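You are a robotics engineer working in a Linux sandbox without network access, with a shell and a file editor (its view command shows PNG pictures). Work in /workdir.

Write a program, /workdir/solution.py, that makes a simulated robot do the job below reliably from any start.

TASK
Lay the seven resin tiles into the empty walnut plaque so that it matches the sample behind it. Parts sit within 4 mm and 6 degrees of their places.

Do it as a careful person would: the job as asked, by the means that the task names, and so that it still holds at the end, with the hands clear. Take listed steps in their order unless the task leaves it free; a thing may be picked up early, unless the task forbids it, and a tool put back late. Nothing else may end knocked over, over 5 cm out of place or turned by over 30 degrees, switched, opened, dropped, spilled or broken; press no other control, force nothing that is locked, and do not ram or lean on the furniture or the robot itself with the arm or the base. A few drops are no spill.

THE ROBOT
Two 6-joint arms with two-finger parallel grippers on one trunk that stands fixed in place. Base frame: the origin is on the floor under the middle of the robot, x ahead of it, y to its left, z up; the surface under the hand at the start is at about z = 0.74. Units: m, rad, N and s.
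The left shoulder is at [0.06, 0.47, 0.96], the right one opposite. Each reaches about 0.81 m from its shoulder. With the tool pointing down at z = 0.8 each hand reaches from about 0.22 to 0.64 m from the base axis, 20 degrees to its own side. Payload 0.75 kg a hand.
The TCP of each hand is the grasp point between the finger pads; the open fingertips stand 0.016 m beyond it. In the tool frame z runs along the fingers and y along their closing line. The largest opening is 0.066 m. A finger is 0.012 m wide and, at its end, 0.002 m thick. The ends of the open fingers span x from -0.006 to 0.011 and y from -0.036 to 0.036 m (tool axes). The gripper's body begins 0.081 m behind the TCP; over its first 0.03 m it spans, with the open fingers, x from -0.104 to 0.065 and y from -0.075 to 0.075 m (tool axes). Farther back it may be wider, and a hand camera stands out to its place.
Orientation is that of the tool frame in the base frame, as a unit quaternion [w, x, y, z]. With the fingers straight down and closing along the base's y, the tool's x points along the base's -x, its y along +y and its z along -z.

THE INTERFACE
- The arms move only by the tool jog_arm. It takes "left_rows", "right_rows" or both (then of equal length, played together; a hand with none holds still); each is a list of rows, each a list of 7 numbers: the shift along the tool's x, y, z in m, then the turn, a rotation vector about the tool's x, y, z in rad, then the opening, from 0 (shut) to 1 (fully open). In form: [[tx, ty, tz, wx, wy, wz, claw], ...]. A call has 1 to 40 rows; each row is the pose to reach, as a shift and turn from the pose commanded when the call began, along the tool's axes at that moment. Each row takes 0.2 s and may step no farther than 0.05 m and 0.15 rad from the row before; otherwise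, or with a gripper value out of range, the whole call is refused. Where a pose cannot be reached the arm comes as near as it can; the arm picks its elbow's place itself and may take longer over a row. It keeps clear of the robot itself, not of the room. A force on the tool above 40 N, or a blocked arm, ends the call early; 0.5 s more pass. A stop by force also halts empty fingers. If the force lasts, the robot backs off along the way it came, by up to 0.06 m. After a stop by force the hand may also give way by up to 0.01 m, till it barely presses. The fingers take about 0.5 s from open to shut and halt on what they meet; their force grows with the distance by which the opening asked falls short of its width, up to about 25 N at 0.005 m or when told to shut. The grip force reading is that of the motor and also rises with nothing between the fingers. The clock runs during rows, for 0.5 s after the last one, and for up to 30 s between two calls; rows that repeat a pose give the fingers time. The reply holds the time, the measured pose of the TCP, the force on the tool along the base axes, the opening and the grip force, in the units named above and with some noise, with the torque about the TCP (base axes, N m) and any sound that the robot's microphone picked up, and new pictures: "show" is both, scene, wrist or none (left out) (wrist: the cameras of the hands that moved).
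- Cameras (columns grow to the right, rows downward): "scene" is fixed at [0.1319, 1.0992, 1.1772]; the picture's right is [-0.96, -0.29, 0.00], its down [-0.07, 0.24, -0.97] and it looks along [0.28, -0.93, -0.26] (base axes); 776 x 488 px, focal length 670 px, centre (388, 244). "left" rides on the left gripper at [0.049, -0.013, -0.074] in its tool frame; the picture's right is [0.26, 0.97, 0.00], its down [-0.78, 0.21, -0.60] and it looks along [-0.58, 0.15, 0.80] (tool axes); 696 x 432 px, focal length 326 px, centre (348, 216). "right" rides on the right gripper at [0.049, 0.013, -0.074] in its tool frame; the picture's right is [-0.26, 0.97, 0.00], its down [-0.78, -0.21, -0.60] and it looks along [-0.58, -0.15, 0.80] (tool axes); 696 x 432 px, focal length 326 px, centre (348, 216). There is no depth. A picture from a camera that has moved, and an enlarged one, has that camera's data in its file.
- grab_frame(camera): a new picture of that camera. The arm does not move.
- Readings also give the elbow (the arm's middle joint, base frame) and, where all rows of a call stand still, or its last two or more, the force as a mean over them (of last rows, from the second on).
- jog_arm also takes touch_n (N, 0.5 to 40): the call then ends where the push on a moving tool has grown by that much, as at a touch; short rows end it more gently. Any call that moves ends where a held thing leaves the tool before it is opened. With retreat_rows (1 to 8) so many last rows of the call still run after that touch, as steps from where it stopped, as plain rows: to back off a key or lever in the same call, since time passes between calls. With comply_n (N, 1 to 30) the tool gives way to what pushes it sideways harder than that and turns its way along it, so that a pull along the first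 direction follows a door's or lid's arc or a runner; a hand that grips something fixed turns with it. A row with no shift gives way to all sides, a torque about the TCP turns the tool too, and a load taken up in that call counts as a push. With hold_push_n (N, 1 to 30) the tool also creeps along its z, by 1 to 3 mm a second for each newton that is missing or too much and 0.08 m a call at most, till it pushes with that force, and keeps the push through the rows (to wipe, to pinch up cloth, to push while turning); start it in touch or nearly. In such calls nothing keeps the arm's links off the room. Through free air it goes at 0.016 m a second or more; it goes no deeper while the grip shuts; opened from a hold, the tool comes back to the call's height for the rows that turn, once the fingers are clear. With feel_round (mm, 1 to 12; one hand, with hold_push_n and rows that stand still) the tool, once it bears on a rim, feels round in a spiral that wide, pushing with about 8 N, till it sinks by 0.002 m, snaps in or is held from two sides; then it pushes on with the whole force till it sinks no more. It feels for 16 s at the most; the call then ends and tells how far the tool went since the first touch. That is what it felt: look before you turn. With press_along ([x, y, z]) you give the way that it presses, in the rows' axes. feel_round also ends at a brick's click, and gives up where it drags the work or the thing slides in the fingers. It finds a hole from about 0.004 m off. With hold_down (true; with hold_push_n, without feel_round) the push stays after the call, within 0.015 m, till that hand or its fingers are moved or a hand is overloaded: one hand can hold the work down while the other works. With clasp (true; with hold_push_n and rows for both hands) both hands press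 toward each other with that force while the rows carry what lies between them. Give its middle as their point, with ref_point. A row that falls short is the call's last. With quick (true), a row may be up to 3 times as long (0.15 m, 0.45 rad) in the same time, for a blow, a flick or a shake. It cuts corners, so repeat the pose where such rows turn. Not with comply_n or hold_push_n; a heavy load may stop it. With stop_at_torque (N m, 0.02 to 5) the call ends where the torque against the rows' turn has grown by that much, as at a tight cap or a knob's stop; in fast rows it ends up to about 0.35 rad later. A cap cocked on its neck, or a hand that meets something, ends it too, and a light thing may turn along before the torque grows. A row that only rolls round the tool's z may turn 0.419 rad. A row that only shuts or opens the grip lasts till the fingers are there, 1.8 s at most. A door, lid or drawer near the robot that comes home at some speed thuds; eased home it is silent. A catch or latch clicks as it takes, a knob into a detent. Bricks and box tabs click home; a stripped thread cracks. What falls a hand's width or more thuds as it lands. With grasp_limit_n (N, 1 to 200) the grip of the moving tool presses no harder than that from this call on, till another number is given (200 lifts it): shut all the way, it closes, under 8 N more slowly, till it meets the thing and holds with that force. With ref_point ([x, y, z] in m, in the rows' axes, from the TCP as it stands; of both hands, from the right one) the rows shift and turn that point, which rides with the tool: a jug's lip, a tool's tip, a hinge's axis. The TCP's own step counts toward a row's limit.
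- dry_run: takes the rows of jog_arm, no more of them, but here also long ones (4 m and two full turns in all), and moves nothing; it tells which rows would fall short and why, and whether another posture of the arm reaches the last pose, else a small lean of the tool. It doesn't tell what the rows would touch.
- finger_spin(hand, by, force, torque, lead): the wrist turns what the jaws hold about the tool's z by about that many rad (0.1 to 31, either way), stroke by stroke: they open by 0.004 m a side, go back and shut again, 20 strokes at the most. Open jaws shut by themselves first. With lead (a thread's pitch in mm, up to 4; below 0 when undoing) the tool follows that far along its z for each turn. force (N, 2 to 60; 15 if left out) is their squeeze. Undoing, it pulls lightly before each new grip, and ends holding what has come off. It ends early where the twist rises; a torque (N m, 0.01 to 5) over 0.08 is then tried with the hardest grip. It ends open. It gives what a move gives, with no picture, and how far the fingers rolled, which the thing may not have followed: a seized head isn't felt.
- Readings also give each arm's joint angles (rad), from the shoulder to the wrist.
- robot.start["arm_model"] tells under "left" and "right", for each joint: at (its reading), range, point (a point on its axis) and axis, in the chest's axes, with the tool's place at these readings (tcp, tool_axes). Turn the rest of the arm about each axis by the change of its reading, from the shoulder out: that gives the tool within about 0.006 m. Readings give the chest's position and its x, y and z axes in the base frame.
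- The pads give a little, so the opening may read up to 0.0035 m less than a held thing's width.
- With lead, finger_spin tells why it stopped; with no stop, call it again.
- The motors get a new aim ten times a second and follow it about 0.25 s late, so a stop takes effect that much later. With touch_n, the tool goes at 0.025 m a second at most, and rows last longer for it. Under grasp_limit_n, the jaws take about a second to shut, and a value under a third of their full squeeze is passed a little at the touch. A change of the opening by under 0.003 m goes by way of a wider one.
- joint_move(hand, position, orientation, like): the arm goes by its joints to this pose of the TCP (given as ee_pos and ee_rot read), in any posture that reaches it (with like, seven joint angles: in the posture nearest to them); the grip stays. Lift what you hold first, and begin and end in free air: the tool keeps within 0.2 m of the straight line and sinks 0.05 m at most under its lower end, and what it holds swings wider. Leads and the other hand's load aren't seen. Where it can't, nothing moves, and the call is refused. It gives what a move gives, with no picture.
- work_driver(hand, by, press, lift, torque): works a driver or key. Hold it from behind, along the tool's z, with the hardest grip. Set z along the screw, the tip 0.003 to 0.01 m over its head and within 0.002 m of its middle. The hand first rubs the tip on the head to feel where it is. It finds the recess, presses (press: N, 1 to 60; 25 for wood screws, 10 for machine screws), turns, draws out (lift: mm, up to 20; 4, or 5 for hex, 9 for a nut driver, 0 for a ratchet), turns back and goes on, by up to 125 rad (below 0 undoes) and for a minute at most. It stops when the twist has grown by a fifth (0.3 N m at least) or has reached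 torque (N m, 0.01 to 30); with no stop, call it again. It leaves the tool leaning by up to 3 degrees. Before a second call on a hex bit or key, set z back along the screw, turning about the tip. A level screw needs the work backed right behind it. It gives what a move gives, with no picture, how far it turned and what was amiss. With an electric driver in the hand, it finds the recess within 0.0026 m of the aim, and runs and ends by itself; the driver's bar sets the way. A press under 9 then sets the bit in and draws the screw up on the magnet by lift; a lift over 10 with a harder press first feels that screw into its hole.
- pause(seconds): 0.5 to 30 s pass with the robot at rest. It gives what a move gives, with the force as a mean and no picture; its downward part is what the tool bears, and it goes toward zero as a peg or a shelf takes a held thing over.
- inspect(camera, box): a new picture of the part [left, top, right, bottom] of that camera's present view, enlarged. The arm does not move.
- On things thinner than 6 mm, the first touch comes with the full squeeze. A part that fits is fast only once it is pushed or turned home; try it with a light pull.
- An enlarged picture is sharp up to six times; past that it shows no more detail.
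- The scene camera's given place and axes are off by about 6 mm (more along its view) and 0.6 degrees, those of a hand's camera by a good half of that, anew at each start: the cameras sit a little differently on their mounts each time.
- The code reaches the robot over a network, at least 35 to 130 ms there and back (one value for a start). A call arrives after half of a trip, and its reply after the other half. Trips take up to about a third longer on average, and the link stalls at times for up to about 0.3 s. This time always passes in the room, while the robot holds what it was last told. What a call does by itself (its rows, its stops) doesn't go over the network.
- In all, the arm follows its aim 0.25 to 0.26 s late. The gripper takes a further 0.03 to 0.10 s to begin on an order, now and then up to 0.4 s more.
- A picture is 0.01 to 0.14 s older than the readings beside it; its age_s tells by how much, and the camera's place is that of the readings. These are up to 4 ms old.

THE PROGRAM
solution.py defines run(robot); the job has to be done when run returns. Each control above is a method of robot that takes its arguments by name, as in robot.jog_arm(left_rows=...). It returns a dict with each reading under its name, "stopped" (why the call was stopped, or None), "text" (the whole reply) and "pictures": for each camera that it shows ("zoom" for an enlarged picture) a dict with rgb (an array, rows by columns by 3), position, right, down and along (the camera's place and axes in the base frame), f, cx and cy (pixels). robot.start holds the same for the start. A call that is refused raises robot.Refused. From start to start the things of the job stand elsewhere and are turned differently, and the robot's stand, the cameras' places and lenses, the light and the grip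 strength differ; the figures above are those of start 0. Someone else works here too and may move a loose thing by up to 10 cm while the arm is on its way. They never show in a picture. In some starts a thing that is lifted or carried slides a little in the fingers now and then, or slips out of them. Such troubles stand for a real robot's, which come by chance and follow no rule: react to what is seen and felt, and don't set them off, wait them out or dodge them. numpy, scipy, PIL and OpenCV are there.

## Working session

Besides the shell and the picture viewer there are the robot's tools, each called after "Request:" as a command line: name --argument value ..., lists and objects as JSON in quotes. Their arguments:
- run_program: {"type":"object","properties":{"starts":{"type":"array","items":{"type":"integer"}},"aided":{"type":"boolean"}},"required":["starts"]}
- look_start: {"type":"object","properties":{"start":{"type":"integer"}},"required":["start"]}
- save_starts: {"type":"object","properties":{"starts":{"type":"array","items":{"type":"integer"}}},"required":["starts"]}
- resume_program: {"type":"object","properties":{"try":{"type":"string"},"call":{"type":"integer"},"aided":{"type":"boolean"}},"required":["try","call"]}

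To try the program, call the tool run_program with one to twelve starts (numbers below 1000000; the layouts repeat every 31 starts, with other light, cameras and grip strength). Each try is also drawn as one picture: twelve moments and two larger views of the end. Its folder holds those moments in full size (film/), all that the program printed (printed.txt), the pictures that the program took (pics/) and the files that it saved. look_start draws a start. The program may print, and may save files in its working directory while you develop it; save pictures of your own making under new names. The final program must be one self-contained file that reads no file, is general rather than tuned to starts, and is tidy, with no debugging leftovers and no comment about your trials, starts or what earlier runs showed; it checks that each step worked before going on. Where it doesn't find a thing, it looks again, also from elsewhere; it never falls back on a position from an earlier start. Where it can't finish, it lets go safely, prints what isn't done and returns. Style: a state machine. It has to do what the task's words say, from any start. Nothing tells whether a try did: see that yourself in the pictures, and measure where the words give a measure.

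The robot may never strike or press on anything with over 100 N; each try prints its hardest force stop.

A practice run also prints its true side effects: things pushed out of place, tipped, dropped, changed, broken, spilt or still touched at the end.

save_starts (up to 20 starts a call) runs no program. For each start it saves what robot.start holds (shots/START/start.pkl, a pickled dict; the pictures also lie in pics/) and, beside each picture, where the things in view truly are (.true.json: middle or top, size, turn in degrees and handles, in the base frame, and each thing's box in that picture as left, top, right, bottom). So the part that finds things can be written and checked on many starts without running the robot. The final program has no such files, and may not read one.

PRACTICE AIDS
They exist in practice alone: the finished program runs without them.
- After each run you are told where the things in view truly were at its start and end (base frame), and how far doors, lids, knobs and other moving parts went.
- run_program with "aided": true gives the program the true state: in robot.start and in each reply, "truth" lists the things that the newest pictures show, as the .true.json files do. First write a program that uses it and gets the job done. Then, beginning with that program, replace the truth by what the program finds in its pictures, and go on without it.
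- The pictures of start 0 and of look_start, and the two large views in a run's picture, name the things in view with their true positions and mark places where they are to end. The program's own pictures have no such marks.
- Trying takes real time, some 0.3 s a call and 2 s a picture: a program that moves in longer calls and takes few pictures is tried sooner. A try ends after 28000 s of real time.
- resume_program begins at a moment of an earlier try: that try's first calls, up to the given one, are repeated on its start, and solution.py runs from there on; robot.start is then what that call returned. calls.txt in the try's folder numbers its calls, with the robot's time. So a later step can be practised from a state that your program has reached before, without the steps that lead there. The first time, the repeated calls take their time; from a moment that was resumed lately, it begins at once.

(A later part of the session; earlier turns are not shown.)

```bash
cd /workdir; cat src/p1* src/p2*
```

```text
"""Lay seven resin tiles into the walnut plaque so that it matches the sample."""
import heapq
import itertools
from dataclasses import dataclass

import cv2
import numpy as np
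from scipy.ndimage import gaussian_filter1d
from scipy.spatial.transform import Rotation

MM = 1e-3
DEG = np.pi / 180


# ---------------------------------------------------------------- geometry

def frame(shift=(0, 0, 0), turn=(0, 0, 0)):
    """A 4x4 pose from a shift and a rotation vector."""
    pose = np.eye(4)
    pose[:3, :3] = cv2.Rodrigues(np.array(turn, float))[0]
    pose[:3, 3] = shift
    return pose


def flat(x, y, z, yaw=0.0):
    return frame((x, y, z), (0, 0, yaw))


def nudge(vector):
    return frame(vector[:3], vector[3:])


def as_vector(pose):
    return np.r_[pose[:3, 3], Rotation.from_matrix(pose[:3, :3]).as_rotvec()]


def inverse(pose):
    return np.linalg.inv(pose)


def moved(pose, points):
    """Points in the frame that `pose` is given in; many poses give a set of points each."""
    if pose.ndim > 2:
        return points @ np.swapaxes(pose[..., :3, :3], -1, -2) + pose[..., None, :3, 3]
    return np.asarray(points) @ pose[:3, :3].T + pose[:3, 3]


def shifted(pose, shift):
    pose = pose.copy()
    pose[..., :3, 3] += shift
    return pose


def raised(pose, height):
    return shifted(pose, (0, 0, height))


def backed_off(pose, distance):
    return pose @ frame((0, 0, -distance))


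def levelled(pose, z):
    return flat(*pose[:2, 3], z, yaw_of(pose))


def yaw_of(pose):
    return np.arctan2(pose[1, 0] - pose[0, 1], pose[0, 0] + pose[1, 1])


def tilt_of(pose):
    return np.arccos(np.clip(pose[..., 2, 2], -1, 1))


def adjoint(pose):
    """Maps a small motion given in the frame `pose` to the frame that `pose` is given in."""
    out = np.zeros((6, 6))
    out[:3, :3] = out[3:, 3:] = pose[:3, :3]
    out[:3, 3:] = np.cross(pose[:3, 3], pose[:3, :3].T).T
    return out


def spread(across, up, tilt, yaw):
    """Covariance of a pose, from standard deviations in mm and degrees."""
    return np.diag(np.array([across * MM, across * MM, up * MM, tilt * DEG, tilt * DEG, yaw * DEG]) ** 2)


def unit(vectors):
    return vectors / (np.linalg.norm(vectors, axis=-1, keepdims=True) + 1e-12)


def normals(polygon):
    """Outward normals of the sides of a counter-clockwise polygon."""
    return unit((np.roll(polygon, -1, 0) - polygon)[:, ::-1] * (1, -1))


def inset(polygon, distance):
    after = normals(polygon)
    before = np.roll(after, 1, 0)
    return polygon - distance * (after + before) / (1 + (after * before).sum(1, keepdims=True))


def rounded(polygon, radius):
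    after = normals(polygon)
    before = np.roll(after, 1, 0)
    arcs = np.stack([before, unit(before + after), after], 1)
    return (inset(polygon, radius)[:, None] + radius * arcs).reshape(-1, 2)


def rectangle(x0, x1, y0, y1):
    return np.array([(x1, y1), (x0, y1), (x0, y0), (x1, y0)], float)


def at_height(polygon, z):
    return np.c_[polygon, np.full(len(polygon), z)]


def grid(xs, ys, z):
    return np.stack(np.meshgrid(xs, ys, z), -1)[:, :, 0]


def prism(polygon, bottom, top):
    """A convex solid as rows (normal, offset) of its faces."""
    out = normals(polygon)
    return np.vstack([np.c_[at_height(out, 0), (out * polygon).sum(1)], (0, 0, 1, top), (0, 0, -1, -bottom)])


def outside(solid, points):
    """About how far the points lie outside a convex solid."""
    return (points @ solid[:, :3].T - solid[:, 3]).max(-1)


def pieces(start, end, length, trim=0.0):
    """A straight edge, less `trim` at either end, cut into short pieces."""
    full = np.linalg.norm(end - start)
    count = int(round((full - 2 * trim) / length))
    marks = start + unit(end - start) * np.linspace(trim, full - trim, max(count, 0) + 1)[:, None]
    return np.stack([marks[:-1], marks[1:]], 1)


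def ring(polygon, z, length, trim):
    corners = at_height(polygon, z)
    return np.vstack([pieces(a, b, length, trim) for a, b in zip(corners, np.roll(corners, -1, 0))])


# ---------------------------------------------------------------- the parts

@dataclass
class Shape:
    """What a thing looks like, in its own frame."""
    edges: np.ndarray           # short pieces of its straight edges
    solids: list                # convex solids that make it up
    tint: tuple = (0, 0, 0)     # weights on log RGB that rate it above its background


TABLE_Z = 0.74
BOARD_Z = TABLE_Z + 9 * MM
RIM_Z = BOARD_Z + 17.7 * MM
POCKET_DEPTH = 6.3 * MM
SEAT_DEPTH = 4.8 * MM           # how far below the rim a tile's underside lies
PLAQUE_OUTLINE = rectangle(-82, 82, -110, 110) * MM
POCKET = rectangle(-57, 57, -85, 85) * MM
NAME_PLATE = rectangle(-77.5, -61.5, -45, 45) * MM
PLAQUE = Shape(
    np.vstack([ring(PLAQUE_OUTLINE, 0, 12 * MM, 4 * MM), ring(NAME_PLATE, 1 * MM, 12 * MM, 2 * MM),
               ring(POCKET, 0, 10 * MM, 3 * MM), ring(POCKET, -POCKET_DEPTH, 10 * MM, 3 * MM)]),
    [prism(np.array([PLAQUE_OUTLINE[i - 1], PLAQUE_OUTLINE[i], POCKET[i], POCKET[i - 1]]), -POCKET_DEPTH, 0)
     for i in range(4)])
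BOARD = rectangle(-125, 405, -370, 370) * MM
SAMPLE_FACE = frame((230 * MM, 0, 105 * MM), (0, -60 * DEG, 0))
# The room that the sample on its easel takes up, in the plaque's frame.
EASEL = Shape(None, [prism(rectangle(155, 330, -130, 130) * MM, -30 * MM, 70 * MM),
                     prism(rectangle(180, 330, -130, 130) * MM, 0, 190 * MM)])

# A tile is a thin foot with a smaller raised block on it.
FOOT_HEIGHT = 5.6 * MM
TILE_HEIGHT = 16.5 * MM
BLOCK_INSET = 6.8 * MM
BLOCK_RADIUS = 3 * MM
HALF_SEAM = 0.5 * MM
# In the order of laying: corners in the pattern (mm to the right and up), tint, hue in degrees, least saturation.
PATTERN_SIZE = np.array([168, 112])
PATTERN = {
    "blue": ([(0, 0), (58, 0), (58, 44), (0, 66)], (-0.5, -0.5, 1), -115, 0.15),
    "orange": ([(128, 0), (168, 0), (168, 70), (118, 56)], (1, -0.2, -0.8), 66, 0.45),
    "teal": ([(0, 66), (58, 44), (58, 112), (0, 112)], (-1, 0.9, 0.1), -152, 0.15),
    "green": ([(118, 56), (168, 70), (168, 112), (106, 112)], (-0.6, 1, -0.4), 154, 0.12),
    "pink": ([(58, 0), (128, 0), (118, 56), (58, 24)], (0.6, -1, 0.6), -4, 0.12),
    "purple": ([(58, 88), (118, 56), (106, 112), (58, 112)], (0.1, -1, 0.9), -57, 0.15),
    "white": ([(58, 24), (118, 56), (58, 88)], (-0.6, 0, 1), None, 0),
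}


def tile_geometry(name):
    corners, tint = PATTERN[name][:2]
    outline = inset((np.array(corners) - PATTERN_SIZE / 2)[:, ::-1] * (MM, -MM), HALF_SEAM)
    middle = outline.mean(0)
    foot = outline - middle
    block = rounded(inset(foot, BLOCK_INSET), BLOCK_RADIUS)
    shape = Shape(np.vstack([ring(foot, 0, 7 * MM, 2 * MM), ring(foot, FOOT_HEIGHT, 7 * MM, 2 * MM),
                             ring(block, FOOT_HEIGHT, 7 * MM, MM), ring(block, TILE_HEIGHT, 7 * MM, MM)]),
                  [prism(foot, 0, FOOT_HEIGHT), prism(block, FOOT_HEIGHT, TILE_HEIGHT)], tint)
    return middle, foot, block, shape


# ---------------------------------------------------------------- vision

def finger_shape(gap):
    """The outline of both fingers as their camera sees it, in the fingertips' frame."""
    front, back = np.array([4.9 * MM, gap / 2 - 0.2 * MM, 0]), np.array([-4.9 * MM, gap / 2 - 0.2 * MM, 0])
    outer = front + (0, 2.1 * MM, 0)
    edges = np.vstack([pieces(outer, outer + 30 * MM * FINGER_OUTER, 4 * MM, MM), pieces(front, back, 2 * MM, MM),
                       pieces(back, back + 44 * MM * FINGER_INNER, 5 * MM, MM)])
    return Shape(np.vstack([edges, edges * (1, -1, 1)]), [])


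FINGER_OUTER = np.array([0.202, 0.440, -1])
FINGER_INNER = np.array([-0.358, 0.101, -1])
FINGER_HULLS = [np.array(points) * MM for points in (
    [(5, 0, 0), (5, 2, 0), (-5, 0, 0), (17, 28.5, -60), (-36, 8.5, -86), (-36, 45, -86)],
    [(20, 9, -50), (20, 27, -46), (14, 36, -46), (20, 9, -70), (20, 36, -70), (-30, 9, -80), (-30, 50, -60)])]


def cast(origin, rays, solids):
    """Distance along each ray to the first face that it meets, and a number for that face."""
    distance, face = np.full(rays.shape[:-1], np.inf), np.full(rays.shape[:-1], -1)
    for index, solid in enumerate(solids):
        slope = rays @ solid[:, :3].T + 1e-12
        reach = (solid[:, 3] - solid[:, :3] @ origin) / slope
        entries = np.where(slope < 0, reach, -np.inf)
        enter, leave = entries.max(-1), np.where(slope > 0, reach, np.inf).min(-1)
        hit = (enter < leave) & (leave > 0) & (enter < distance)
        distance[hit], face[hit] = enter[hit], 100 * index + entries.argmax(-1)[hit]
    return distance, face


def contrast(difference):
    """The size of an RGB difference; a change of colour counts more than one of brightness."""
    return np.sqrt(difference.mean(-1) ** 2 + 9 * difference.var(-1))


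@dataclass
class Match:
    """A shape laid over a picture."""
    pose: np.ndarray
    information: np.ndarray     # how tightly the picture pins the pose, in the shape's frame
    pieces: int = 0             # edge pieces that should show
    support: float = 0.0        # the share of them that do

    @property
    def merit(self):
        return self.support * self.pieces / (self.pieces + 4)


class View:
    """One picture of a hand's camera, and the camera's pose."""

    def __init__(self, picture, pose, grey=(0, 0, 0)):
        self.rgb, self.pose, self.focal, self.grey = picture["rgb"], pose, picture["f"], np.array(grey)
        self.centre = np.array([picture["cx"], picture["cy"]]) - 0.5
        self.levels = self.rgb.astype(np.float32)
        self.free = np.zeros(self.rgb.shape[:2], np.uint8)
        self.free[3:-3, 3:-3] = 1

    def mask_fingers(self, tips, gap):
        hidden = np.zeros_like(self.free)
        for hull, side in itertools.product(FINGER_HULLS, (-1, 1)):
            pixels = self.project(moved(tips, (hull + (0, gap / 2, 0)) * (1, side, 1)))
            cv2.fillConvexPoly(hidden, cv2.convexHull(pixels.round().astype(np.int32)), 1)
        self.free[cv2.dilate(hidden, np.ones((7, 7))) > 0] = 0

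    def project(self, points):
        local = (points - self.pose[:3, 3]) @ self.pose[:3, :3]
        return self.centre + self.focal * local[..., :2] / np.maximum(local[..., 2:], MM)

    def rays(self, pixels):
        local = np.concatenate([(pixels - self.centre) / self.focal, np.ones_like(pixels[..., :1])], -1)
        return unit(local) @ self.pose[:3, :3].T

    def is_free(self, pixels):
        spots = np.clip(pixels.round(), 0, np.array(self.free.shape[::-1]) - 1).astype(int)
        return self.free[spots[..., 1], spots[..., 0]] > 0

    def colours(self, pixels):
        spots = pixels.astype(np.float32).reshape(len(pixels), -1, 2)
        levels = cv2.remap(self.levels, spots, None, cv2.INTER_LINEAR, borderMode=cv2.BORDER_REPLICATE)
        return levels.reshape(*pixels.shape[:-1], 3)

    def chroma(self, pixels):
        """Colours as complex numbers, with the hue as their angle and the saturation as their size."""
        red, green, blue = np.moveaxis(np.log((self.colours(pixels) + 8) / (self.grey + 8)), -1, 0)
        return (red - green) / np.sqrt(2) + 1j * (red + green - 2 * blue) / np.sqrt(6)

    def sees(self, points, others):
        """Whether the points are in the picture, with nothing in front of them."""
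        pixels = self.project(points)
        clear = self.is_free(pixels)
        depth = np.linalg.norm(points - self.pose[:3, 3], axis=-1)
        for shape, pose in others:
            clear[clear] = self.meet(pixels[clear], shape, pose)[0] > depth[clear] - 2 * MM
        return clear

    def meet(self, pixels, shape, pose):
        back = inverse(pose)
        return cast(moved(back, self.pose[:3, 3]), self.rays(pixels) @ pose[:3, :3], shape.solids)

    def visible_edges(self, shape, pose, others):
        """The edge pieces that should show, each with the side (+1, -1, 0: none) on which the shape ends."""
        points = moved(pose, shape.edges)
        ends = self.project(points)
        across = unit((ends[:, 1] - ends[:, 0])[:, ::-1] * (1, -1))
        around = ends[:, :, None] + np.array([-3, 3])[:, None] * across[:, None, None]
        beside = ends.mean(1)[:, None] + np.array([-2.5, -0.2, 0.2, 2.5])[:, None] * across[:, None]
        depth = np.linalg.norm(points - self.pose[:3, 3], axis=2)
        keep = self.is_free(around).all((1, 2))
        distance, face = self.meet(beside, shape, pose)
        side = (face[:, 2] < 0).astype(int) - (face[:, 1] < 0)
        keep &= distance[:, 1:3].min(1) > depth.mean(1) - 2 * MM
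        clear = face[:, [0, 3]] == face[:, [1, 2]]
        if any(shape.tint):
            clear |= side[:, None] == (1, -1)
        keep &= clear.all(1)
        for other, other_pose in others:
            keep[keep] = (self.meet(around[keep], other, other_pose)[0] > depth[keep, :, None] - 2 * MM).all((1, 2))
        return np.flatnonzero(keep), side[keep]

    def edge_candidates(self, edges, side, tint, pose, radius):
        """The strongest steps in colour across each edge piece: their offsets in pixels, and strengths."""
        ends = self.project(moved(pose, edges))
        across = unit((ends[:, 1] - ends[:, 0])[:, ::-1] * (1, -1))
        offsets = np.arange(-2 * radius - 4, 2 * radius + 5) / 2
        along = ends[:, :1] + np.linspace(0, 1, 7)[:, None] * (ends[:, 1:] - ends[:, :1])
        pixels = along[:, None] + offsets[:, None, None] * across[:, None, None]
        profile = np.sort(self.colours(pixels), axis=2)[:, :, 1:5].mean(2)
        level = gaussian_filter1d(profile, 6, axis=1, mode="nearest")
        slope = 2 * gaussian_filter1d(profile, 1.4, axis=1, order=1, mode="nearest")
        size = contrast(slope)
        relative = slope / (level + 25)
        step = contrast(relative)
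        strength = step ** 2 / (step ** 2 + 0.025 ** 2)
        if any(tint):
            fall = -side[:, None] * (relative @ tint)
            strength *= np.where(side[:, None] == 0, 0.6, 0.35 + 0.65 * np.clip(fall / 0.03, 0, 1))
        before, here, after = size[:, :-2], size[:, 1:-1], size[:, 2:]
        peak = (here > before) & (here >= after) & self.is_free(pixels[:, 1:-1, 3])
        places = offsets[1:-1] + 0.25 * peak * (after - before) / np.maximum(2 * here - before - after, 1e-6)
        strength = strength[:, 1:-1] * peak
        best = np.argsort(-strength, axis=1)[:, :3 + radius // 6]
        return np.take_along_axis(places, best, 1), np.take_along_axis(strength, best, 1)

    def edge_motion(self, edges, pose):
        """Pixels that each edge piece moves across itself for a small motion of its shape."""
        ends = self.project(moved(pose, edges))
        across = unit((ends[:, 1] - ends[:, 0])[:, ::-1] * (1, -1))
        middle = moved(pose, edges.mean(1))
        pull = np.stack([((self.project(middle + 1e-5 * axis) - self.project(middle)) * across).sum(1) / 1e-5
                         for axis in pose[:3, :3].T], 1)
        return np.c_[pull, np.cross(edges.mean(1), pull)]

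    def match(self, shape, guess, covariance, others=(), rounds=3, starts=48):
        """Find the pose near `guess` at which the shape's edges lie on edges of the picture."""
        pose, stiffness = guess, inverse(covariance)
        scatter = np.random.default_rng(0).normal(size=(starts, 6)) @ np.linalg.cholesky(covariance).T
        scatter[0] = 0
        for widest in (40, 8, 4)[:rounds]:
            seen, side = self.visible_edges(shape, pose, others)
            if len(seen) < 6:
                return Match(guess, np.zeros((6, 6)), len(seen))
            motion = self.edge_motion(shape.edges[seen], pose)
            doubt = np.sqrt(((motion @ covariance) * motion).sum(1)).mean()
            radius = int(np.clip(3 * doubt + 2, 4, widest))
            places, strength = self.edge_candidates(shape.edges[seen], side, shape.tint, pose, radius)
            noise = 0.6 + 0.15 * MM * np.linalg.norm(motion[:, :3], axis=1)
            so_far = as_vector(inverse(guess) @ pose)
            trials = scatter * min(1.2, radius / (2.5 * doubt))
            for blur in np.geomspace(max(radius / 4, 1.2), 1, 7):
                miss = (places - (trials @ motion.T)[:, :, None]) / (blur * noise[:, None])
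                vote = strength * np.exp(-0.5 * miss ** 2)
                vote /= (vote.sum(2, keepdims=True) + 0.2) * blur * noise[:, None] ** 2
                information = (motion.T * vote.sum(2)[:, None]) @ motion
                drive = (vote * places).sum(2) @ motion - stiffness @ so_far
                trials = np.linalg.solve(information + stiffness, drive[:, :, None])[:, :, 0]
            miss = (places - (trials @ motion.T)[:, :, None]) / noise[:, None]
            score = (strength * np.exp(-0.5 * miss ** 2)).max(2).sum(1)
            best = np.argmax(score - 0.3 * (((trials + so_far) @ stiffness) * (trials + so_far)).sum(1))
            pose = pose @ nudge(trials[best])
        full = np.where(side == 0, 0.6, 1).sum() if any(shape.tint) else len(seen)
        return Match(pose, information[best], len(seen), score[best] / full)

    def refit(self, shape, guess, others, *covariances):
        """Match with ever wider doubt, and believe a wider match only if it is clearly better."""
        best = self.match(shape, guess, covariances[0], others)
        for covariance in covariances[1:]:
            wider = self.match(shape, guess, covariance, others, starts=200)
            if wider.merit > best.merit + 0.06:
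                best = wider
        return best


def fused(matches, guess, covariance):
    """One pose from matches in several pictures."""
    information, pull = inverse(covariance), np.zeros(6)
    for match in matches:
        weight = inverse(inverse(match.information / 2 + inverse(spread(30, 30, 30, 30))) + spread(0.3, 0.3, 0.1, 0.1))
        information = information + weight
        pull += weight @ as_vector(inverse(guess) @ match.pose)
    return guess @ nudge(np.linalg.solve(information, pull))
```

```bash
cd /workdir; cat src/p4*; cat dev/trace.py dev/rec.py dev/io_.py dev/u6.py dev/show.py dev/ed.py; ls dev runs; ls runs/014_start16
```

```text
# ---------------------------------------------------------------- tiles, grips and routes

GRIP_HEIGHT = 11 * MM
LEANS = np.r_[-48:39:6, 39] * DEG
# Points on the back of a shut finger, and the hand's outermost corners, in the fingertips' frame.
FINGER_BACK = np.array([(x + flare * length, 2 + 0.44 * length, -length) for length in (0, 4, 8, 12, 16, 22, 30)
                        for x, flare in ((-5, -0.36), (0, 0), (5, 0.2))]) * MM
HAND_CORNERS = np.array([(x, side * y, z) for side in (-1, 1) for x, y, z in (
    (15, 65, -50), (-25, 65, -50), (62, 75, -97), (-40, 75, -97), (-107, 25, -115))]) * MM
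BODY_FRONT, BODY_TOP = 0.225, 0.86      # the hands keep out of this room over the robot's stand
SEARCH_GRID = grid(np.arange(0.2, 0.8, 4 * MM), np.arange(-0.75, 0.75, 4 * MM), BOARD_Z + 8 * MM)


@dataclass
class Grip:
    pose: np.ndarray        # the fingertips in the tile's frame
    width: float
    cost: float


def grips_on(block):
    """Ways to pinch a block: one finger flat on a side, the other on the side or corner across from it."""
    grips = []
    outline = ring(block, 0, 0.5 * MM, 0)[:, 0, :2]
    for start, end, normal in zip(block[2::3], np.roll(block, -1, 0)[2::3], normals(block)[2::3]):
        along = unit(end - start)
        places, depths = (outline - start) @ along, (start - outline) @ normal

        def width(place, half):
            return depths[abs(places - place) < half].max()

        def fault(place):
            wedge = max((width(spot, 5.5 * MM) - width(spot, 3.5 * MM)) / (2 * MM)
                        for spot in place + np.array([-2, 2]) * MM)
            skew = abs(width(place + 4 * MM, MM) - width(place - 4 * MM, MM)) / (8 * MM)
            overhang = max(6 * MM - min(place, np.linalg.norm(end - start) - place), 0)
            return (4 * wedge ** 2 + 0.2 * skew + (abs(place - places.mean()) / (15 * MM)) ** 2
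                    + overhang / (8 * MM) + max(width(place, 5 * MM) - 48 * MM, 0) / (8 * MM))

        place = min(np.arange(2 * MM, np.linalg.norm(end - start) - MM, 0.5 * MM), key=fault)
        span = width(place, 5 * MM)
        if span > FULL_GAP - 9 * MM:
            continue
        middle = start + place * along - span / 2 * normal
        for way, lean in itertools.product((along, -along), LEANS):
            strain = (lean / (50 * DEG)) ** 2 if lean > 0 else (lean / (20 * DEG)) ** 2
            grips.append(Grip(pointing((*middle, GRIP_HEIGHT), np.arctan2(way[1], way[0]), lean),
                              span, fault(place) + strain))
    return grips


class Tile:
    def __init__(self, name):
        middle, foot, block, self.shape = tile_geometry(name)
        self.name, self.corners, self.grips = name, at_height(foot, 0), grips_on(block)
        self.hue, self.saturation = PATTERN[name][2:]
        self.place = flat(*middle, -SEAT_DEPTH)     # in the plaque's frame
        self.outward = np.r_[np.clip(middle / (28 * MM), -1, 1), 0]
        self.look_alikes = [flat(0, 0, 0, yaw * DEG) for yaw in ((0, 120, 240) if len(foot) == 3 else (0,))]
        self.pose = None                            # where it was last seen
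        self.lost = True
        self.seated = False                         # flat on the pocket's floor
        self.nudges = 0

    def likeness(self, view, points):
        """How much the picture looks like this tile at these points, from 0 to 1."""
        pixels = view.project(points)
        chroma = view.chroma(pixels)
        if self.hue is None:
            return np.clip((0.2 - abs(chroma)) / 0.1, 0, 1) * (view.colours(pixels).mean(-1) / 255) ** 2
        near = abs(np.angle(chroma / np.exp(1j * self.hue * DEG))) < 18 * DEG
        return (near & (abs(chroma) > self.saturation)).astype(float)

    def spots(self, view, others):
        """Places on the table where the picture looks more like this tile than it does around them."""
        seen = view.sees(SEARCH_GRID, others) & (np.linalg.norm(SEARCH_GRID - view.pose[:3, 3], axis=2) < 0.45)
        layers = np.dstack([self.likeness(view, SEARCH_GRID) * seen, seen])
        near, wide = (cv2.GaussianBlur(layers, None, blur) for blur in (3, 9))
        score = near[..., 0] - near[..., 1] * wide[..., 0] / (wide[..., 1] + 1e-6)
        peaks = (score == cv2.dilate(score, np.ones((13, 13)))) & (score > 0.06)
        return SEARCH_GRID[peaks][np.argsort(-score[peaks])[:3]]

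    def gaps(self, poses, other):
        """How far the foot would keep from that of another tile, at each of these poses."""
        def beyond(tile, points):
            sides = tile.shape.solids[0][:-2]
            return (points @ sides[:, :3].T - sides[:, 3]).min(-2).max(-1)
        return np.maximum(beyond(other, moved(inverse(other.pose) @ poses, self.corners)),
                          beyond(self, moved(inverse(poses) @ other.pose, other.corners)))


@dataclass
class Leg:
    """One pick and one put."""
    cost: float
    arm: Arm
    grip: Grip
    target: np.ndarray
    final: bool


def efforts(arm, tile, poses, obstacles):
    """What each grip costs on the tile at each pose (infinite if it can't be had), and the wrist's roll."""
    tips = poses[:, None] @ np.array([grip.pose for grip in tile.grips])
    joints, reach = arm.solve(arm.nominal(tips))
    cost = np.array([grip.cost for grip in tile.grips]) + (np.maximum(reach - REACH + 30 * MM, 0) / (20 * MM)) ** 2
    fine = (reach < REACH - 8 * MM) & ((joints > JOINT_LOW + 0.1) & (joints < JOINT_HIGH - 0.1)).all(-1)
    x, _, z = moved(tips, HAND_CORNERS).T
    fine &= (z > np.where(x < BODY_FRONT, BODY_TOP, TABLE_Z + 15 * MM)).all(0).T
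    fingers = FINGER_BACK + np.array([(0, grip.width / 2 + 3 * MM, 0) for grip in tile.grips])[:, None]
    hand = np.concatenate([fingers, fingers * (1, -1, 1), [HAND_CORNERS] * len(fingers)], 1)
    for shape, pose in obstacles:
        points = moved(inverse(pose) @ tips[:2], hand)
        for solid in shape.solids:
            cost[:2] += (np.minimum(outside(solid, points).min(-1) - MM, 0) / (3 * MM)) ** 2
    return np.where(fine & (cost < 25), cost, np.inf), joints[..., 5]


def best_leg(arms, tile, goal, stops, obstacles, direct):
    """The first leg of the cheapest way to the goal: straight there, or with a new grip at one of the stops."""
    poses = np.array([tile.pose, goal, *stops])
    outward, onward = [], []
    for arm in arms:
        cost, roll = efforts(arm, tile, poses, obstacles)
        outward.append(cost + cost[0] + (abs(roll - roll[0]) / np.pi) ** 2 + 3)
        onward.append(cost + cost[1] + (abs(roll - roll[1]) / np.pi) ** 2 + 3)
    rest = np.min(onward, (0, 2))
    rest[:2] = np.inf, 0 if direct else np.inf
    total = np.array(outward) + rest[:, None]
    arm, stop, grip = np.unravel_index(total.argmin(), total.shape)
    return Leg(total.min(), arms[arm], tile.grips[grip], poses[stop], stop == 1)


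def _V(p):
    v = as_vector(p)
    return ' '.join(f'{x:.1f}' for x in np.r_[v[:3] * 1e3, v[3:] / DEG])


def _trace(name):
    f = getattr(Job, name)

    def g(self):
        _REC.log[-1].setdefault('job', []).append(dict(state=name, plaque=self.plaque, side=self.arm.side, tile=self.tile and self.tile.name, held=self.held,
            tiles={t.name: (t.pose, t.lost, t.seated) for t in self.tiles}))
        n = len(_REC.log)
        r = f(self)
        t, L = self.tile, self.leg
        s = f'#{n}-{len(_REC.log) - 1} {_REC.log[-1].get("time_s", 0):.0f}s {name}>{r and r.__name__}'
        if name == 'plan' and r.__name__ == 'approach':
            s += f' == {t.name} {L.arm.side} {"FINAL" if L.final else "stop"} c{L.cost:.1f} h{heading_of(L.grip.pose) / DEG:.0f} l{np.arcsin(L.grip.pose[2, 0]) / DEG:.0f} w{L.grip.width * 1e3:.1f} room {self.entry(t)[1] * 1e3:.1f} seated {t.seated}'
        if name in ('approach',): s += f' at {_V(t.pose)} tilt {tilt_of(t.pose) / DEG:.0f}'
        if name in ('grasp', 'lift', 'carry') and self.held is not None: s += f' gap {self.arm.gap * 1e3:.1f} held {_V(L.grip.pose @ self.held)}'
        if name in ('insert', 'put_down') and self.held is not None: s += f' rel {_V(inverse(L.target) @ self.arm.tips @ self.held)}'
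        if name in ('slide',): s += f' off {_V(inverse(self.place_of(t)) @ self.arm.tips @ self.held)}'
        if name == 'inspect':
            for u in self.tiles:
                if self.on_plaque(u):
                    v = _V(inverse(self.place_of(u)) @ u.pose).split()
                    s += f' {u.name[:2]}({",".join(v[:2] + v[5:]) if u.seated else "UP " + ",".join(v)})'
        if name == 'search': s += ' lost ' + str([u.name for u in self.tiles if u.lost])
        print(s)
        return r
    g.__name__ = name
    setattr(Job, name, g)


for _n in 'prepare find_plaque read_sample search plan approach grasp lift carry put_down insert slide release withdraw inspect recover finish'.split():
    if hasattr(Job, _n): _trace(_n)
_look = Job.look


def _look2(self, *a, **k):
    v = _look(self, *a, **k)
    _REC.log[-1]['view'] = dict(side=self.arm.side, cam=v.pose, tips=self.arm.tips, gap=self.arm.gap, grey=v.grey, plaque=self.plaque, tile=self.tile and self.tile.name,
                                held=self.held, tiles={t.name: (t.pose, t.lost, t.seated) for t in self.tiles})
    return v


Job.look = _look2


import pickle as _pickle


class _Recorder:
    def __init__(self, robot):
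        self._robot, self.start, self.Refused, self.log = robot, robot.start, robot.Refused, []
        self._keep('start', {}, robot.start)

    def _keep(self, name, args, reply):
        d = {k: v for k, v in reply.items() if k != 'pictures'}
        d['pictures'] = {c: {k: v for k, v in p.items() if k != 'rgb'} for c, p in reply.get('pictures', {}).items()}
        d['call'], d['args'] = name, args
        self.log.append(d)

    def __getattr__(self, name):
        def call(**args):
            try:
                reply = getattr(self._robot, name)(**args)
            except self.Refused as e:
                self._keep(name, args, {'refused': str(e)})
                raise
            self._keep(name, args, reply)
            return reply
        return call


_run = run


def run(robot):
    rec = _Recorder(robot)
    global _REC
    _REC = rec
    import contextlib, traceback
    try:
        with open('out.txt', 'w') as f, contextlib.redirect_stdout(f):
            _run(rec)
    finally:
        print(''.join(l for l in open('out.txt') if not l.startswith('#'))[-700:])
        _pickle.dump(rec.log, open('rec.pkl', 'wb'))
import pickle,cv2,glob,numpy as np,os
class Pic(dict):
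    def __missing__(s,k):
        if k=='rgb': return np.ascontiguousarray(cv2.imread(s['file'])[...,::-1])
        raise KeyError(k)
def rec(run):
    run=run if run.startswith('/') else '/workdir/runs/'+run
    L=pickle.load(open(run+'/rec.pkl','rb'))
    F={c:iter(sorted(glob.glob(f'{run}/pics/*_{c}.png'),key=lambda f:int(os.path.basename(f).split('_')[0]))) for c in ('left','right','scene','zoom')}
    for i,d in enumerate(L):
        d['i']=i
        for c in list(d['pictures']): d['pictures'][c]=Pic(d['pictures'][c],file=next(F[c],None))
    return L
def mont(ims,out='/tmp/a.png',n=2):
    ims=list(ims)
    while len(ims)%n: ims.append(ims[0]*0)
    cv2.imwrite(out,np.vstack([np.hstack(ims[i:i+n]) for i in range(0,len(ims),n)])[...,::-1])
from lib import *
from types import SimpleNamespace as NS
import sys
np.set_printoptions(precision=1)
L=rec(sys.argv[1]);sd=sys.argv[2];a=Arm(NS(start=L[0]),sd);lo,hi=map(int,sys.argv[3:5])
cmd=None;last=None
for d in L[1:hi+1]:
    ar=d['args']
    if d['call']=='joint_move' and ar['hand']==sd: cmd=frame(ar['position'],Rotation.from_quat(np.roll(ar['orientation'],-1)).as_rotvec())
    if sd+'_rows' in ar: cmd=cmd@nudge(ar[sd+'_rows'][-1][:6])
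    a.read(d)
    if d['i']>=lo and last is not None:
        qc=a.solve(cmd)[0]
        print(d['i'],'tips',a.tips[:3,3]*1e3,'tool d',(inverse(last[1])@a.tips)[:3,3]*1e3,'dq',(a.joints-last[0])*1e3,'lag',(qc+DROOP*a.loads(a.joints)-a.joints)*1e3,'gap',round(a.gap*1e3,1),d[sd+'_ft_force'])
    last=a.joints,a.tips
from lib import *
import sys
L=rec(sys.argv[1]);ims=[]
for i in map(int,sys.argv[2:]):
    d=L[i]
    if 'view' not in d: im=list(d['pictures'].values())[0]['rgb'].copy()
    else:
        v=getview(d);nx=[j for e in L[i:] for j in e.get('job',[])][0]
        im=draw(v,[(TILES[k].shape,p[0]) for k,p in nx['tiles'].items() if not p[1]]+[(PLAQUE,nx['plaque'])],1,v.rgb.copy())
    im=cv2.resize(im,(696,432));cv2.putText(im,str(i),(5,425),0,.7,(255,255,0),2);ims.append(im)
mont(ims)
class F:
    def __init__(s,n):
        import glob
        s.n=glob.glob(f'/workdir/src/p{n}*.py')[0];s.p=open(s.n).read()
    def __enter__(s): return s
    def __exit__(s,t,*a):
        if t is None: open(s.n,'w').write(s.p)
    def r(s,a,b):
        assert s.p.count(a)==1,(s.p.count(a),a)
        s.p=s.p.replace(a,b)
    def cut(s,a,b,new):
        i=s.p.index(a);j=s.p.index(b,i+1) if b else len(s.p)
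        s.p=s.p[:i]+new+s.p[j:]
dev:
ba18.pkl
base.py
c1.py
c2.py
c3.py
c4.py
cal.py
cal18.pkl
cal18b.pkl
ed.py
f1.py
f2.py
io_.py
job1.py
job2.py
lib.py
mont.py
rec.py
show.py
t1.pkl
t1.py
t2.py
t3.py
t4.py
t5.py
t6.pkl
t6.py
t7.py
trace.py
truths.pkl
u1.py
u10.py
u11.py
u12.py
u2.py
u3.py
u4.py
u5.py
u6.py
u7.py
u8.pkl
u8.py
u9.py

runs:
004_start0
005_start18
006_start18
007_start18
008_start1
008_start11
008_start5
008_start8
009_start18
010_start18
011_start0
012_start1
012_start13
012_start16
012_start19
012_start2
012_start24
012_start27
012_start3
012_start30
012_start4
012_start7
012_start8
013_start0
013_start1
013_start4
013_start8
014_start1
014_start13
014_start16
014_start8
calls.txt
film
film.png
out.txt
pics
printed.txt
rec.pkl
solution.py
```

```bash
cd /workdir; cut -c1-190 runs/014_start16/out.txt | head -90; cat dev/lib.py
```

```text
#1-4 6s prepare>find_plaque
#5-23 72s find_plaque>read_sample
#24-26 81s read_sample>search
#27-30 94s search>plan lost []
#31-30 94s plan>approach == blue right FINAL c4.5 h69 l30 w43.9 room 4.1 seated False
#31-32 103s approach>grasp at 578.9 -205.5 749.3 0.1 -0.2 32.6 tilt 0
#33-35 109s grasp>lift gap 43.3 held 0.3 0.8 -0.0 0.1 0.1 0.3
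#36-36 111s lift>carry gap 43.3 held -0.1 0.3 0.3 -0.1 0.4 -0.2
#37-38 116s carry>insert gap 43.3 held -0.4 -0.5 0.3 0.7 0.0 -0.4
#39-42 123s insert>slide rel 0.9 -0.4 1.6 0.0 -0.2 -0.2
#43-44 128s slide>release off -0.8 1.4 0.5 0.0 -0.1 0.0
#45-46 130s release>withdraw
#47-48 135s withdraw>inspect
#49-55 0s inspect>plan bl(-0.8,0.4,0.0)
#56-55 0s plan>approach == orange left stop c6.8 h-170 l6 w31.8 room 4.1 seated False
#56-58 156s approach>grasp at 583.1 207.1 749.3 0.1 0.0 62.7 tilt 0
#59-63 165s grasp>lift gap 31.4 held -0.1 -0.0 0.1 0.1 0.1 -0.1
#64-64 168s lift>carry gap 31.4 held 0.3 0.2 0.3 0.1 0.0 -0.2
#65-66 172s carry>put_down gap 31.4 held 0.6 0.4 -0.0 1.3 -0.6 0.1
#67-69 178s put_down>release rel 0.5 -0.6 0.9 -0.1 -0.2 0.0
#70-71 180s release>withdraw
#72-73 185s withdraw>plan
#74-73 185s plan>approach == orange right FINAL c3.4 h10 l6 w31.8 room 4.1 seated False
#74-78 200s approach>grasp at 352.6 87.9 740.1 0.1 -0.1 31.6 tilt 0
#79-84 210s grasp>lift gap 31.1 held -0.1 -0.0 -1.2 -0.0 0.1 -0.0
#85-85 212s lift>carry gap 31.1 held -0.2 -0.1 -1.3 -0.2 0.1 0.2
#86-86 216s carry>insert gap 30.6 held 1.1 -0.3 -1.4 -0.0 0.2 4.0
#87-89 222s insert>slide rel -1.0 -0.0 2.3 0.1 0.2 -0.2
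#90-91 226s slide>release off -2.2 -1.7 0.4 0.5 -0.3 -0.1
#92-93 228s release>withdraw
#94-95 234s withdraw>inspect
#96-102 0s inspect>plan bl(-1.2,0.7,0.1) or(-0.6,-0.4,0.1)
#103-102 0s plan>approach == teal right stop c6.8 h0 l-0 w43.4 room 3.2 seated False
#103-104 251s approach>plan at 465.9 -188.1 748.4 -0.2 0.1 -82.1 tilt 0
#105-104 251s plan>approach == teal right FINAL c5.8 h69 l39 w45.8 room 3.2 seated False
#105-106 256s approach>grasp at 465.7 -187.3 748.9 -0.4 0.2 -82.6 tilt 0
#107-109 262s grasp>lift gap 45.6 held -0.2 -0.4 -0.4 -0.2 -0.2 0.2
#110-110 264s lift>carry gap 45.6 held -0.4 0.0 -0.7 -0.3 -0.3 0.1
A move ended early: stopped in row 16 (right hand): the force on the tool passed its limit at 40 N (the readings are from after the stop); the commanded pose is now the measured one
#112-113 271s recover>carry
A move ended early: stopped in row 6 (right hand): the force on the tool passed its limit at 40 N (the readings are from after the stop); the commanded pose is now the measured one
#115-116 275s recover>carry
A move ended early: stopped in row 9 (right hand): the force on the tool passed its limit at 40 N (the readings are from after the stop); the commanded pose is now the measured one
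#118-119 280s recover>carry
A move ended early: stopped in row 16 (right hand): the force on the tool passed its limit at 40 N (the readings are from after the stop); the commanded pose is now the measured one
#121-122 286s recover>carry
#123-123 290s carry>insert gap 45.6 held -0.5 -0.4 -0.2 0.1 -0.3 0.1
#124-130 303s insert>slide rel 0.8 -0.1 0.9 0.1 -0.2 -0.2
#131-132 307s slide>release off 1.5 2.5 0.8 -0.1 0.3 0.3
#133-134 309s release>withdraw
#135-136 315s withdraw>inspect
#137-143 0s inspect>plan bl(-0.5,1.2,0.1) or(-0.1,-0.2,0.3) te(1.8,1.4,0.3)
#144-143 0s plan>approach == green left stop c7.3 h-168 l-0 w43.2 room 2.2 seated False
#144-145 334s approach>grasp at 474.6 210.8 748.7 0.1 -0.1 27.8 tilt 0
#146-148 340s grasp>lift gap 43.0 held -0.8 -0.2 -0.5 -0.1 0.2 -0.2
#149-149 342s lift>carry gap 43.0 held -1.2 0.2 0.1 -0.1 0.2 -0.2
#150-150 345s carry>put_down gap 43.0 held -1.3 0.1 0.3 -0.0 0.1 -0.2
#151-153 351s put_down>release rel 1.3 -0.1 0.6 0.1 -0.1 -0.1
#154-155 353s release>withdraw
#156-157 359s withdraw>plan
#158-157 359s plan>approach == green right FINAL c3.9 h12 l18 w43.2 room 2.2 seated False
#158-162 374s approach>grasp at 352.8 88.7 739.8 0.1 0.1 29.6 tilt 0
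#163-165 380s grasp>lift gap 42.4 held 0.6 0.1 0.8 0.1 -0.2 0.0
#166-166 382s lift>carry gap 42.4 held 0.6 0.2 1.0 0.1 -0.0 0.7
A move ended early: stopped in row 9 (right hand): the held thing left the tool; the commanded pose is now the measured one
#168-169 387s recover>search
#170-173 400s search>plan lost []
#174-173 400s plan>approach == green right FINAL c3.9 h12 l24 w43.2 room 2.2 seated False
#174-177 414s approach>grasp at 361.4 119.5 739.3 0.1 -0.0 37.1 tilt 0
#178-180 420s grasp>lift gap 42.2 held 0.7 0.2 0.3 0.0 -0.1 0.1
#181-181 423s lift>carry gap 42.2 held 0.5 0.2 0.6 0.2 -0.1 0.9
#182-182 426s carry>insert gap 42.2 held 0.5 0.1 0.3 0.1 -0.2 1.2
#183-186 434s insert>slide rel 0.4 -0.3 2.6 -0.1 -0.1 -0.0
#187-189 441s slide>release off 1.3 -0.7 -0.1 0.6 -0.2 0.2
#190-191 443s release>withdraw
#192-193 449s withdraw>inspect
#194-200 0s inspect>plan bl(-1.1,0.3,0.3) or(-0.6,-0.1,0.2) te(1.1,0.9,0.2) gr(0.8,-0.1,0.4)
#201-200 0s plan>approach == pink left FINAL c5.2 h-62 l24 w34.7 room 1.0 seated False
#201-203 469s approach>grasp at 502.2 318.8 748.6 0.0 -0.1 -77.0 tilt 0
#204-207 476s grasp>lift gap 34.1 held -0.0 0.0 -0.1 -0.1 -0.1 -0.3
#208-208 478s lift>carry gap 34.1 held -0.2 0.3 0.3 0.1 -0.2 -0.5
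#209-210 483s carry>insert gap 34.5 held -0.4 0.1 0.3 -0.6 -1.5 2.2
#211-214 491s insert>slide rel -0.3 1.8 0.8 0.2 0.3 -0.0
#215-218 499s slide>release off -0.8 -0.3 0.3 -0.2 -0.3 -0.0
#219-220 500s release>withdraw
#221-222 506s withdraw>inspect
#223-229 0s inspect>plan bl(-1.1,1.3,0.1) or(-0.4,-1.1,-0.0) te(1.0,1.4,0.2) gr(0.8,-0.0,0.5) pi(-0.7,0.1,-0.1)
#230-229 0s plan>approach == purple right FINAL c5.0 h62 l30 w26.4 room 1.7 seated False
#230-232 527s approach>plan at 493.8 -372.4 747.3 3.5 19.9 -152.4 tilt 15
#233-232 527s plan>approach == purple right FINAL c5.2 h62 l30 w26.4 room 1.7 seated False
import os
os.environ['OMP_NUM_THREADS']=os.environ['OPENBLAS_NUM_THREADS']='1'
if os.path.exists('/tmp/a.png'): os.remove('/tmp/a.png')
import glob as _g
for _f in sorted(_g.glob('/workdir/src/p*.py')): exec(compile(open(_f).read(),_f,'exec'))
from io_ import *
np.set_printoptions(linewidth=200,suppress=True,precision=2)
def draw(v,items,k=2,img=None,others=()):
    im=cv2.resize(np.where(v.free[...,None]>0,v.rgb,v.rgb//2+np.uint8([0,0,70])),None,fx=k,fy=k,interpolation=cv2.INTER_CUBIC) if img is None else img
    for j,(sh,po) in enumerate(items):
        seen,side=v.visible_edges(sh,po,[o for i,o in enumerate(items) if i!=j]+list(others))
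        for e,s in zip(v.project(moved(po,sh.edges[seen])),side):
            e=e.mean(0)+(e-e.mean(0))*.5
            a,b=np.round(((e+.5)*k-.5)*16).astype(int); cv2.line(im,tuple(a),tuple(b),(255,0,0) if s else (0,255,255),1,cv2.LINE_AA,4)
    return im
TILES={k:Tile(k) for k in PATTERN}
def getview(d):
    w=d['view'];p=d['pictures'].get('zoom') or d['pictures'][w['side']]
    v=View(p,w['cam'],w['grey']);v.mask_fingers(w['tips'],w['gap']);return v
def truth_at(L,i,k):
    for d in L[i::-1]:
        for t in d.get('truth',[]):
            if t['name'].startswith(k): return t
def true_rel(L,i,k):
    "pose of a tile in the plaque frame (flat), tilt"
    t=truth_at(L,i,k);c=truth_at(L,len(L)-1,'empty')['centre'];f=TILES[k].corners
    return flat(t['centre'][0]-c[0],t['centre'][1]-c[1],t['centre'][2]-.009-RIM_Z,(t['yaw']+90)*DEG)@flat(*-(f.max(0)+f.min(0))/2),t['tilt']
def V6(p): return as_vector(p)*[1e3,1e3,1e3,1/DEG,1/DEG,1/DEG]
```

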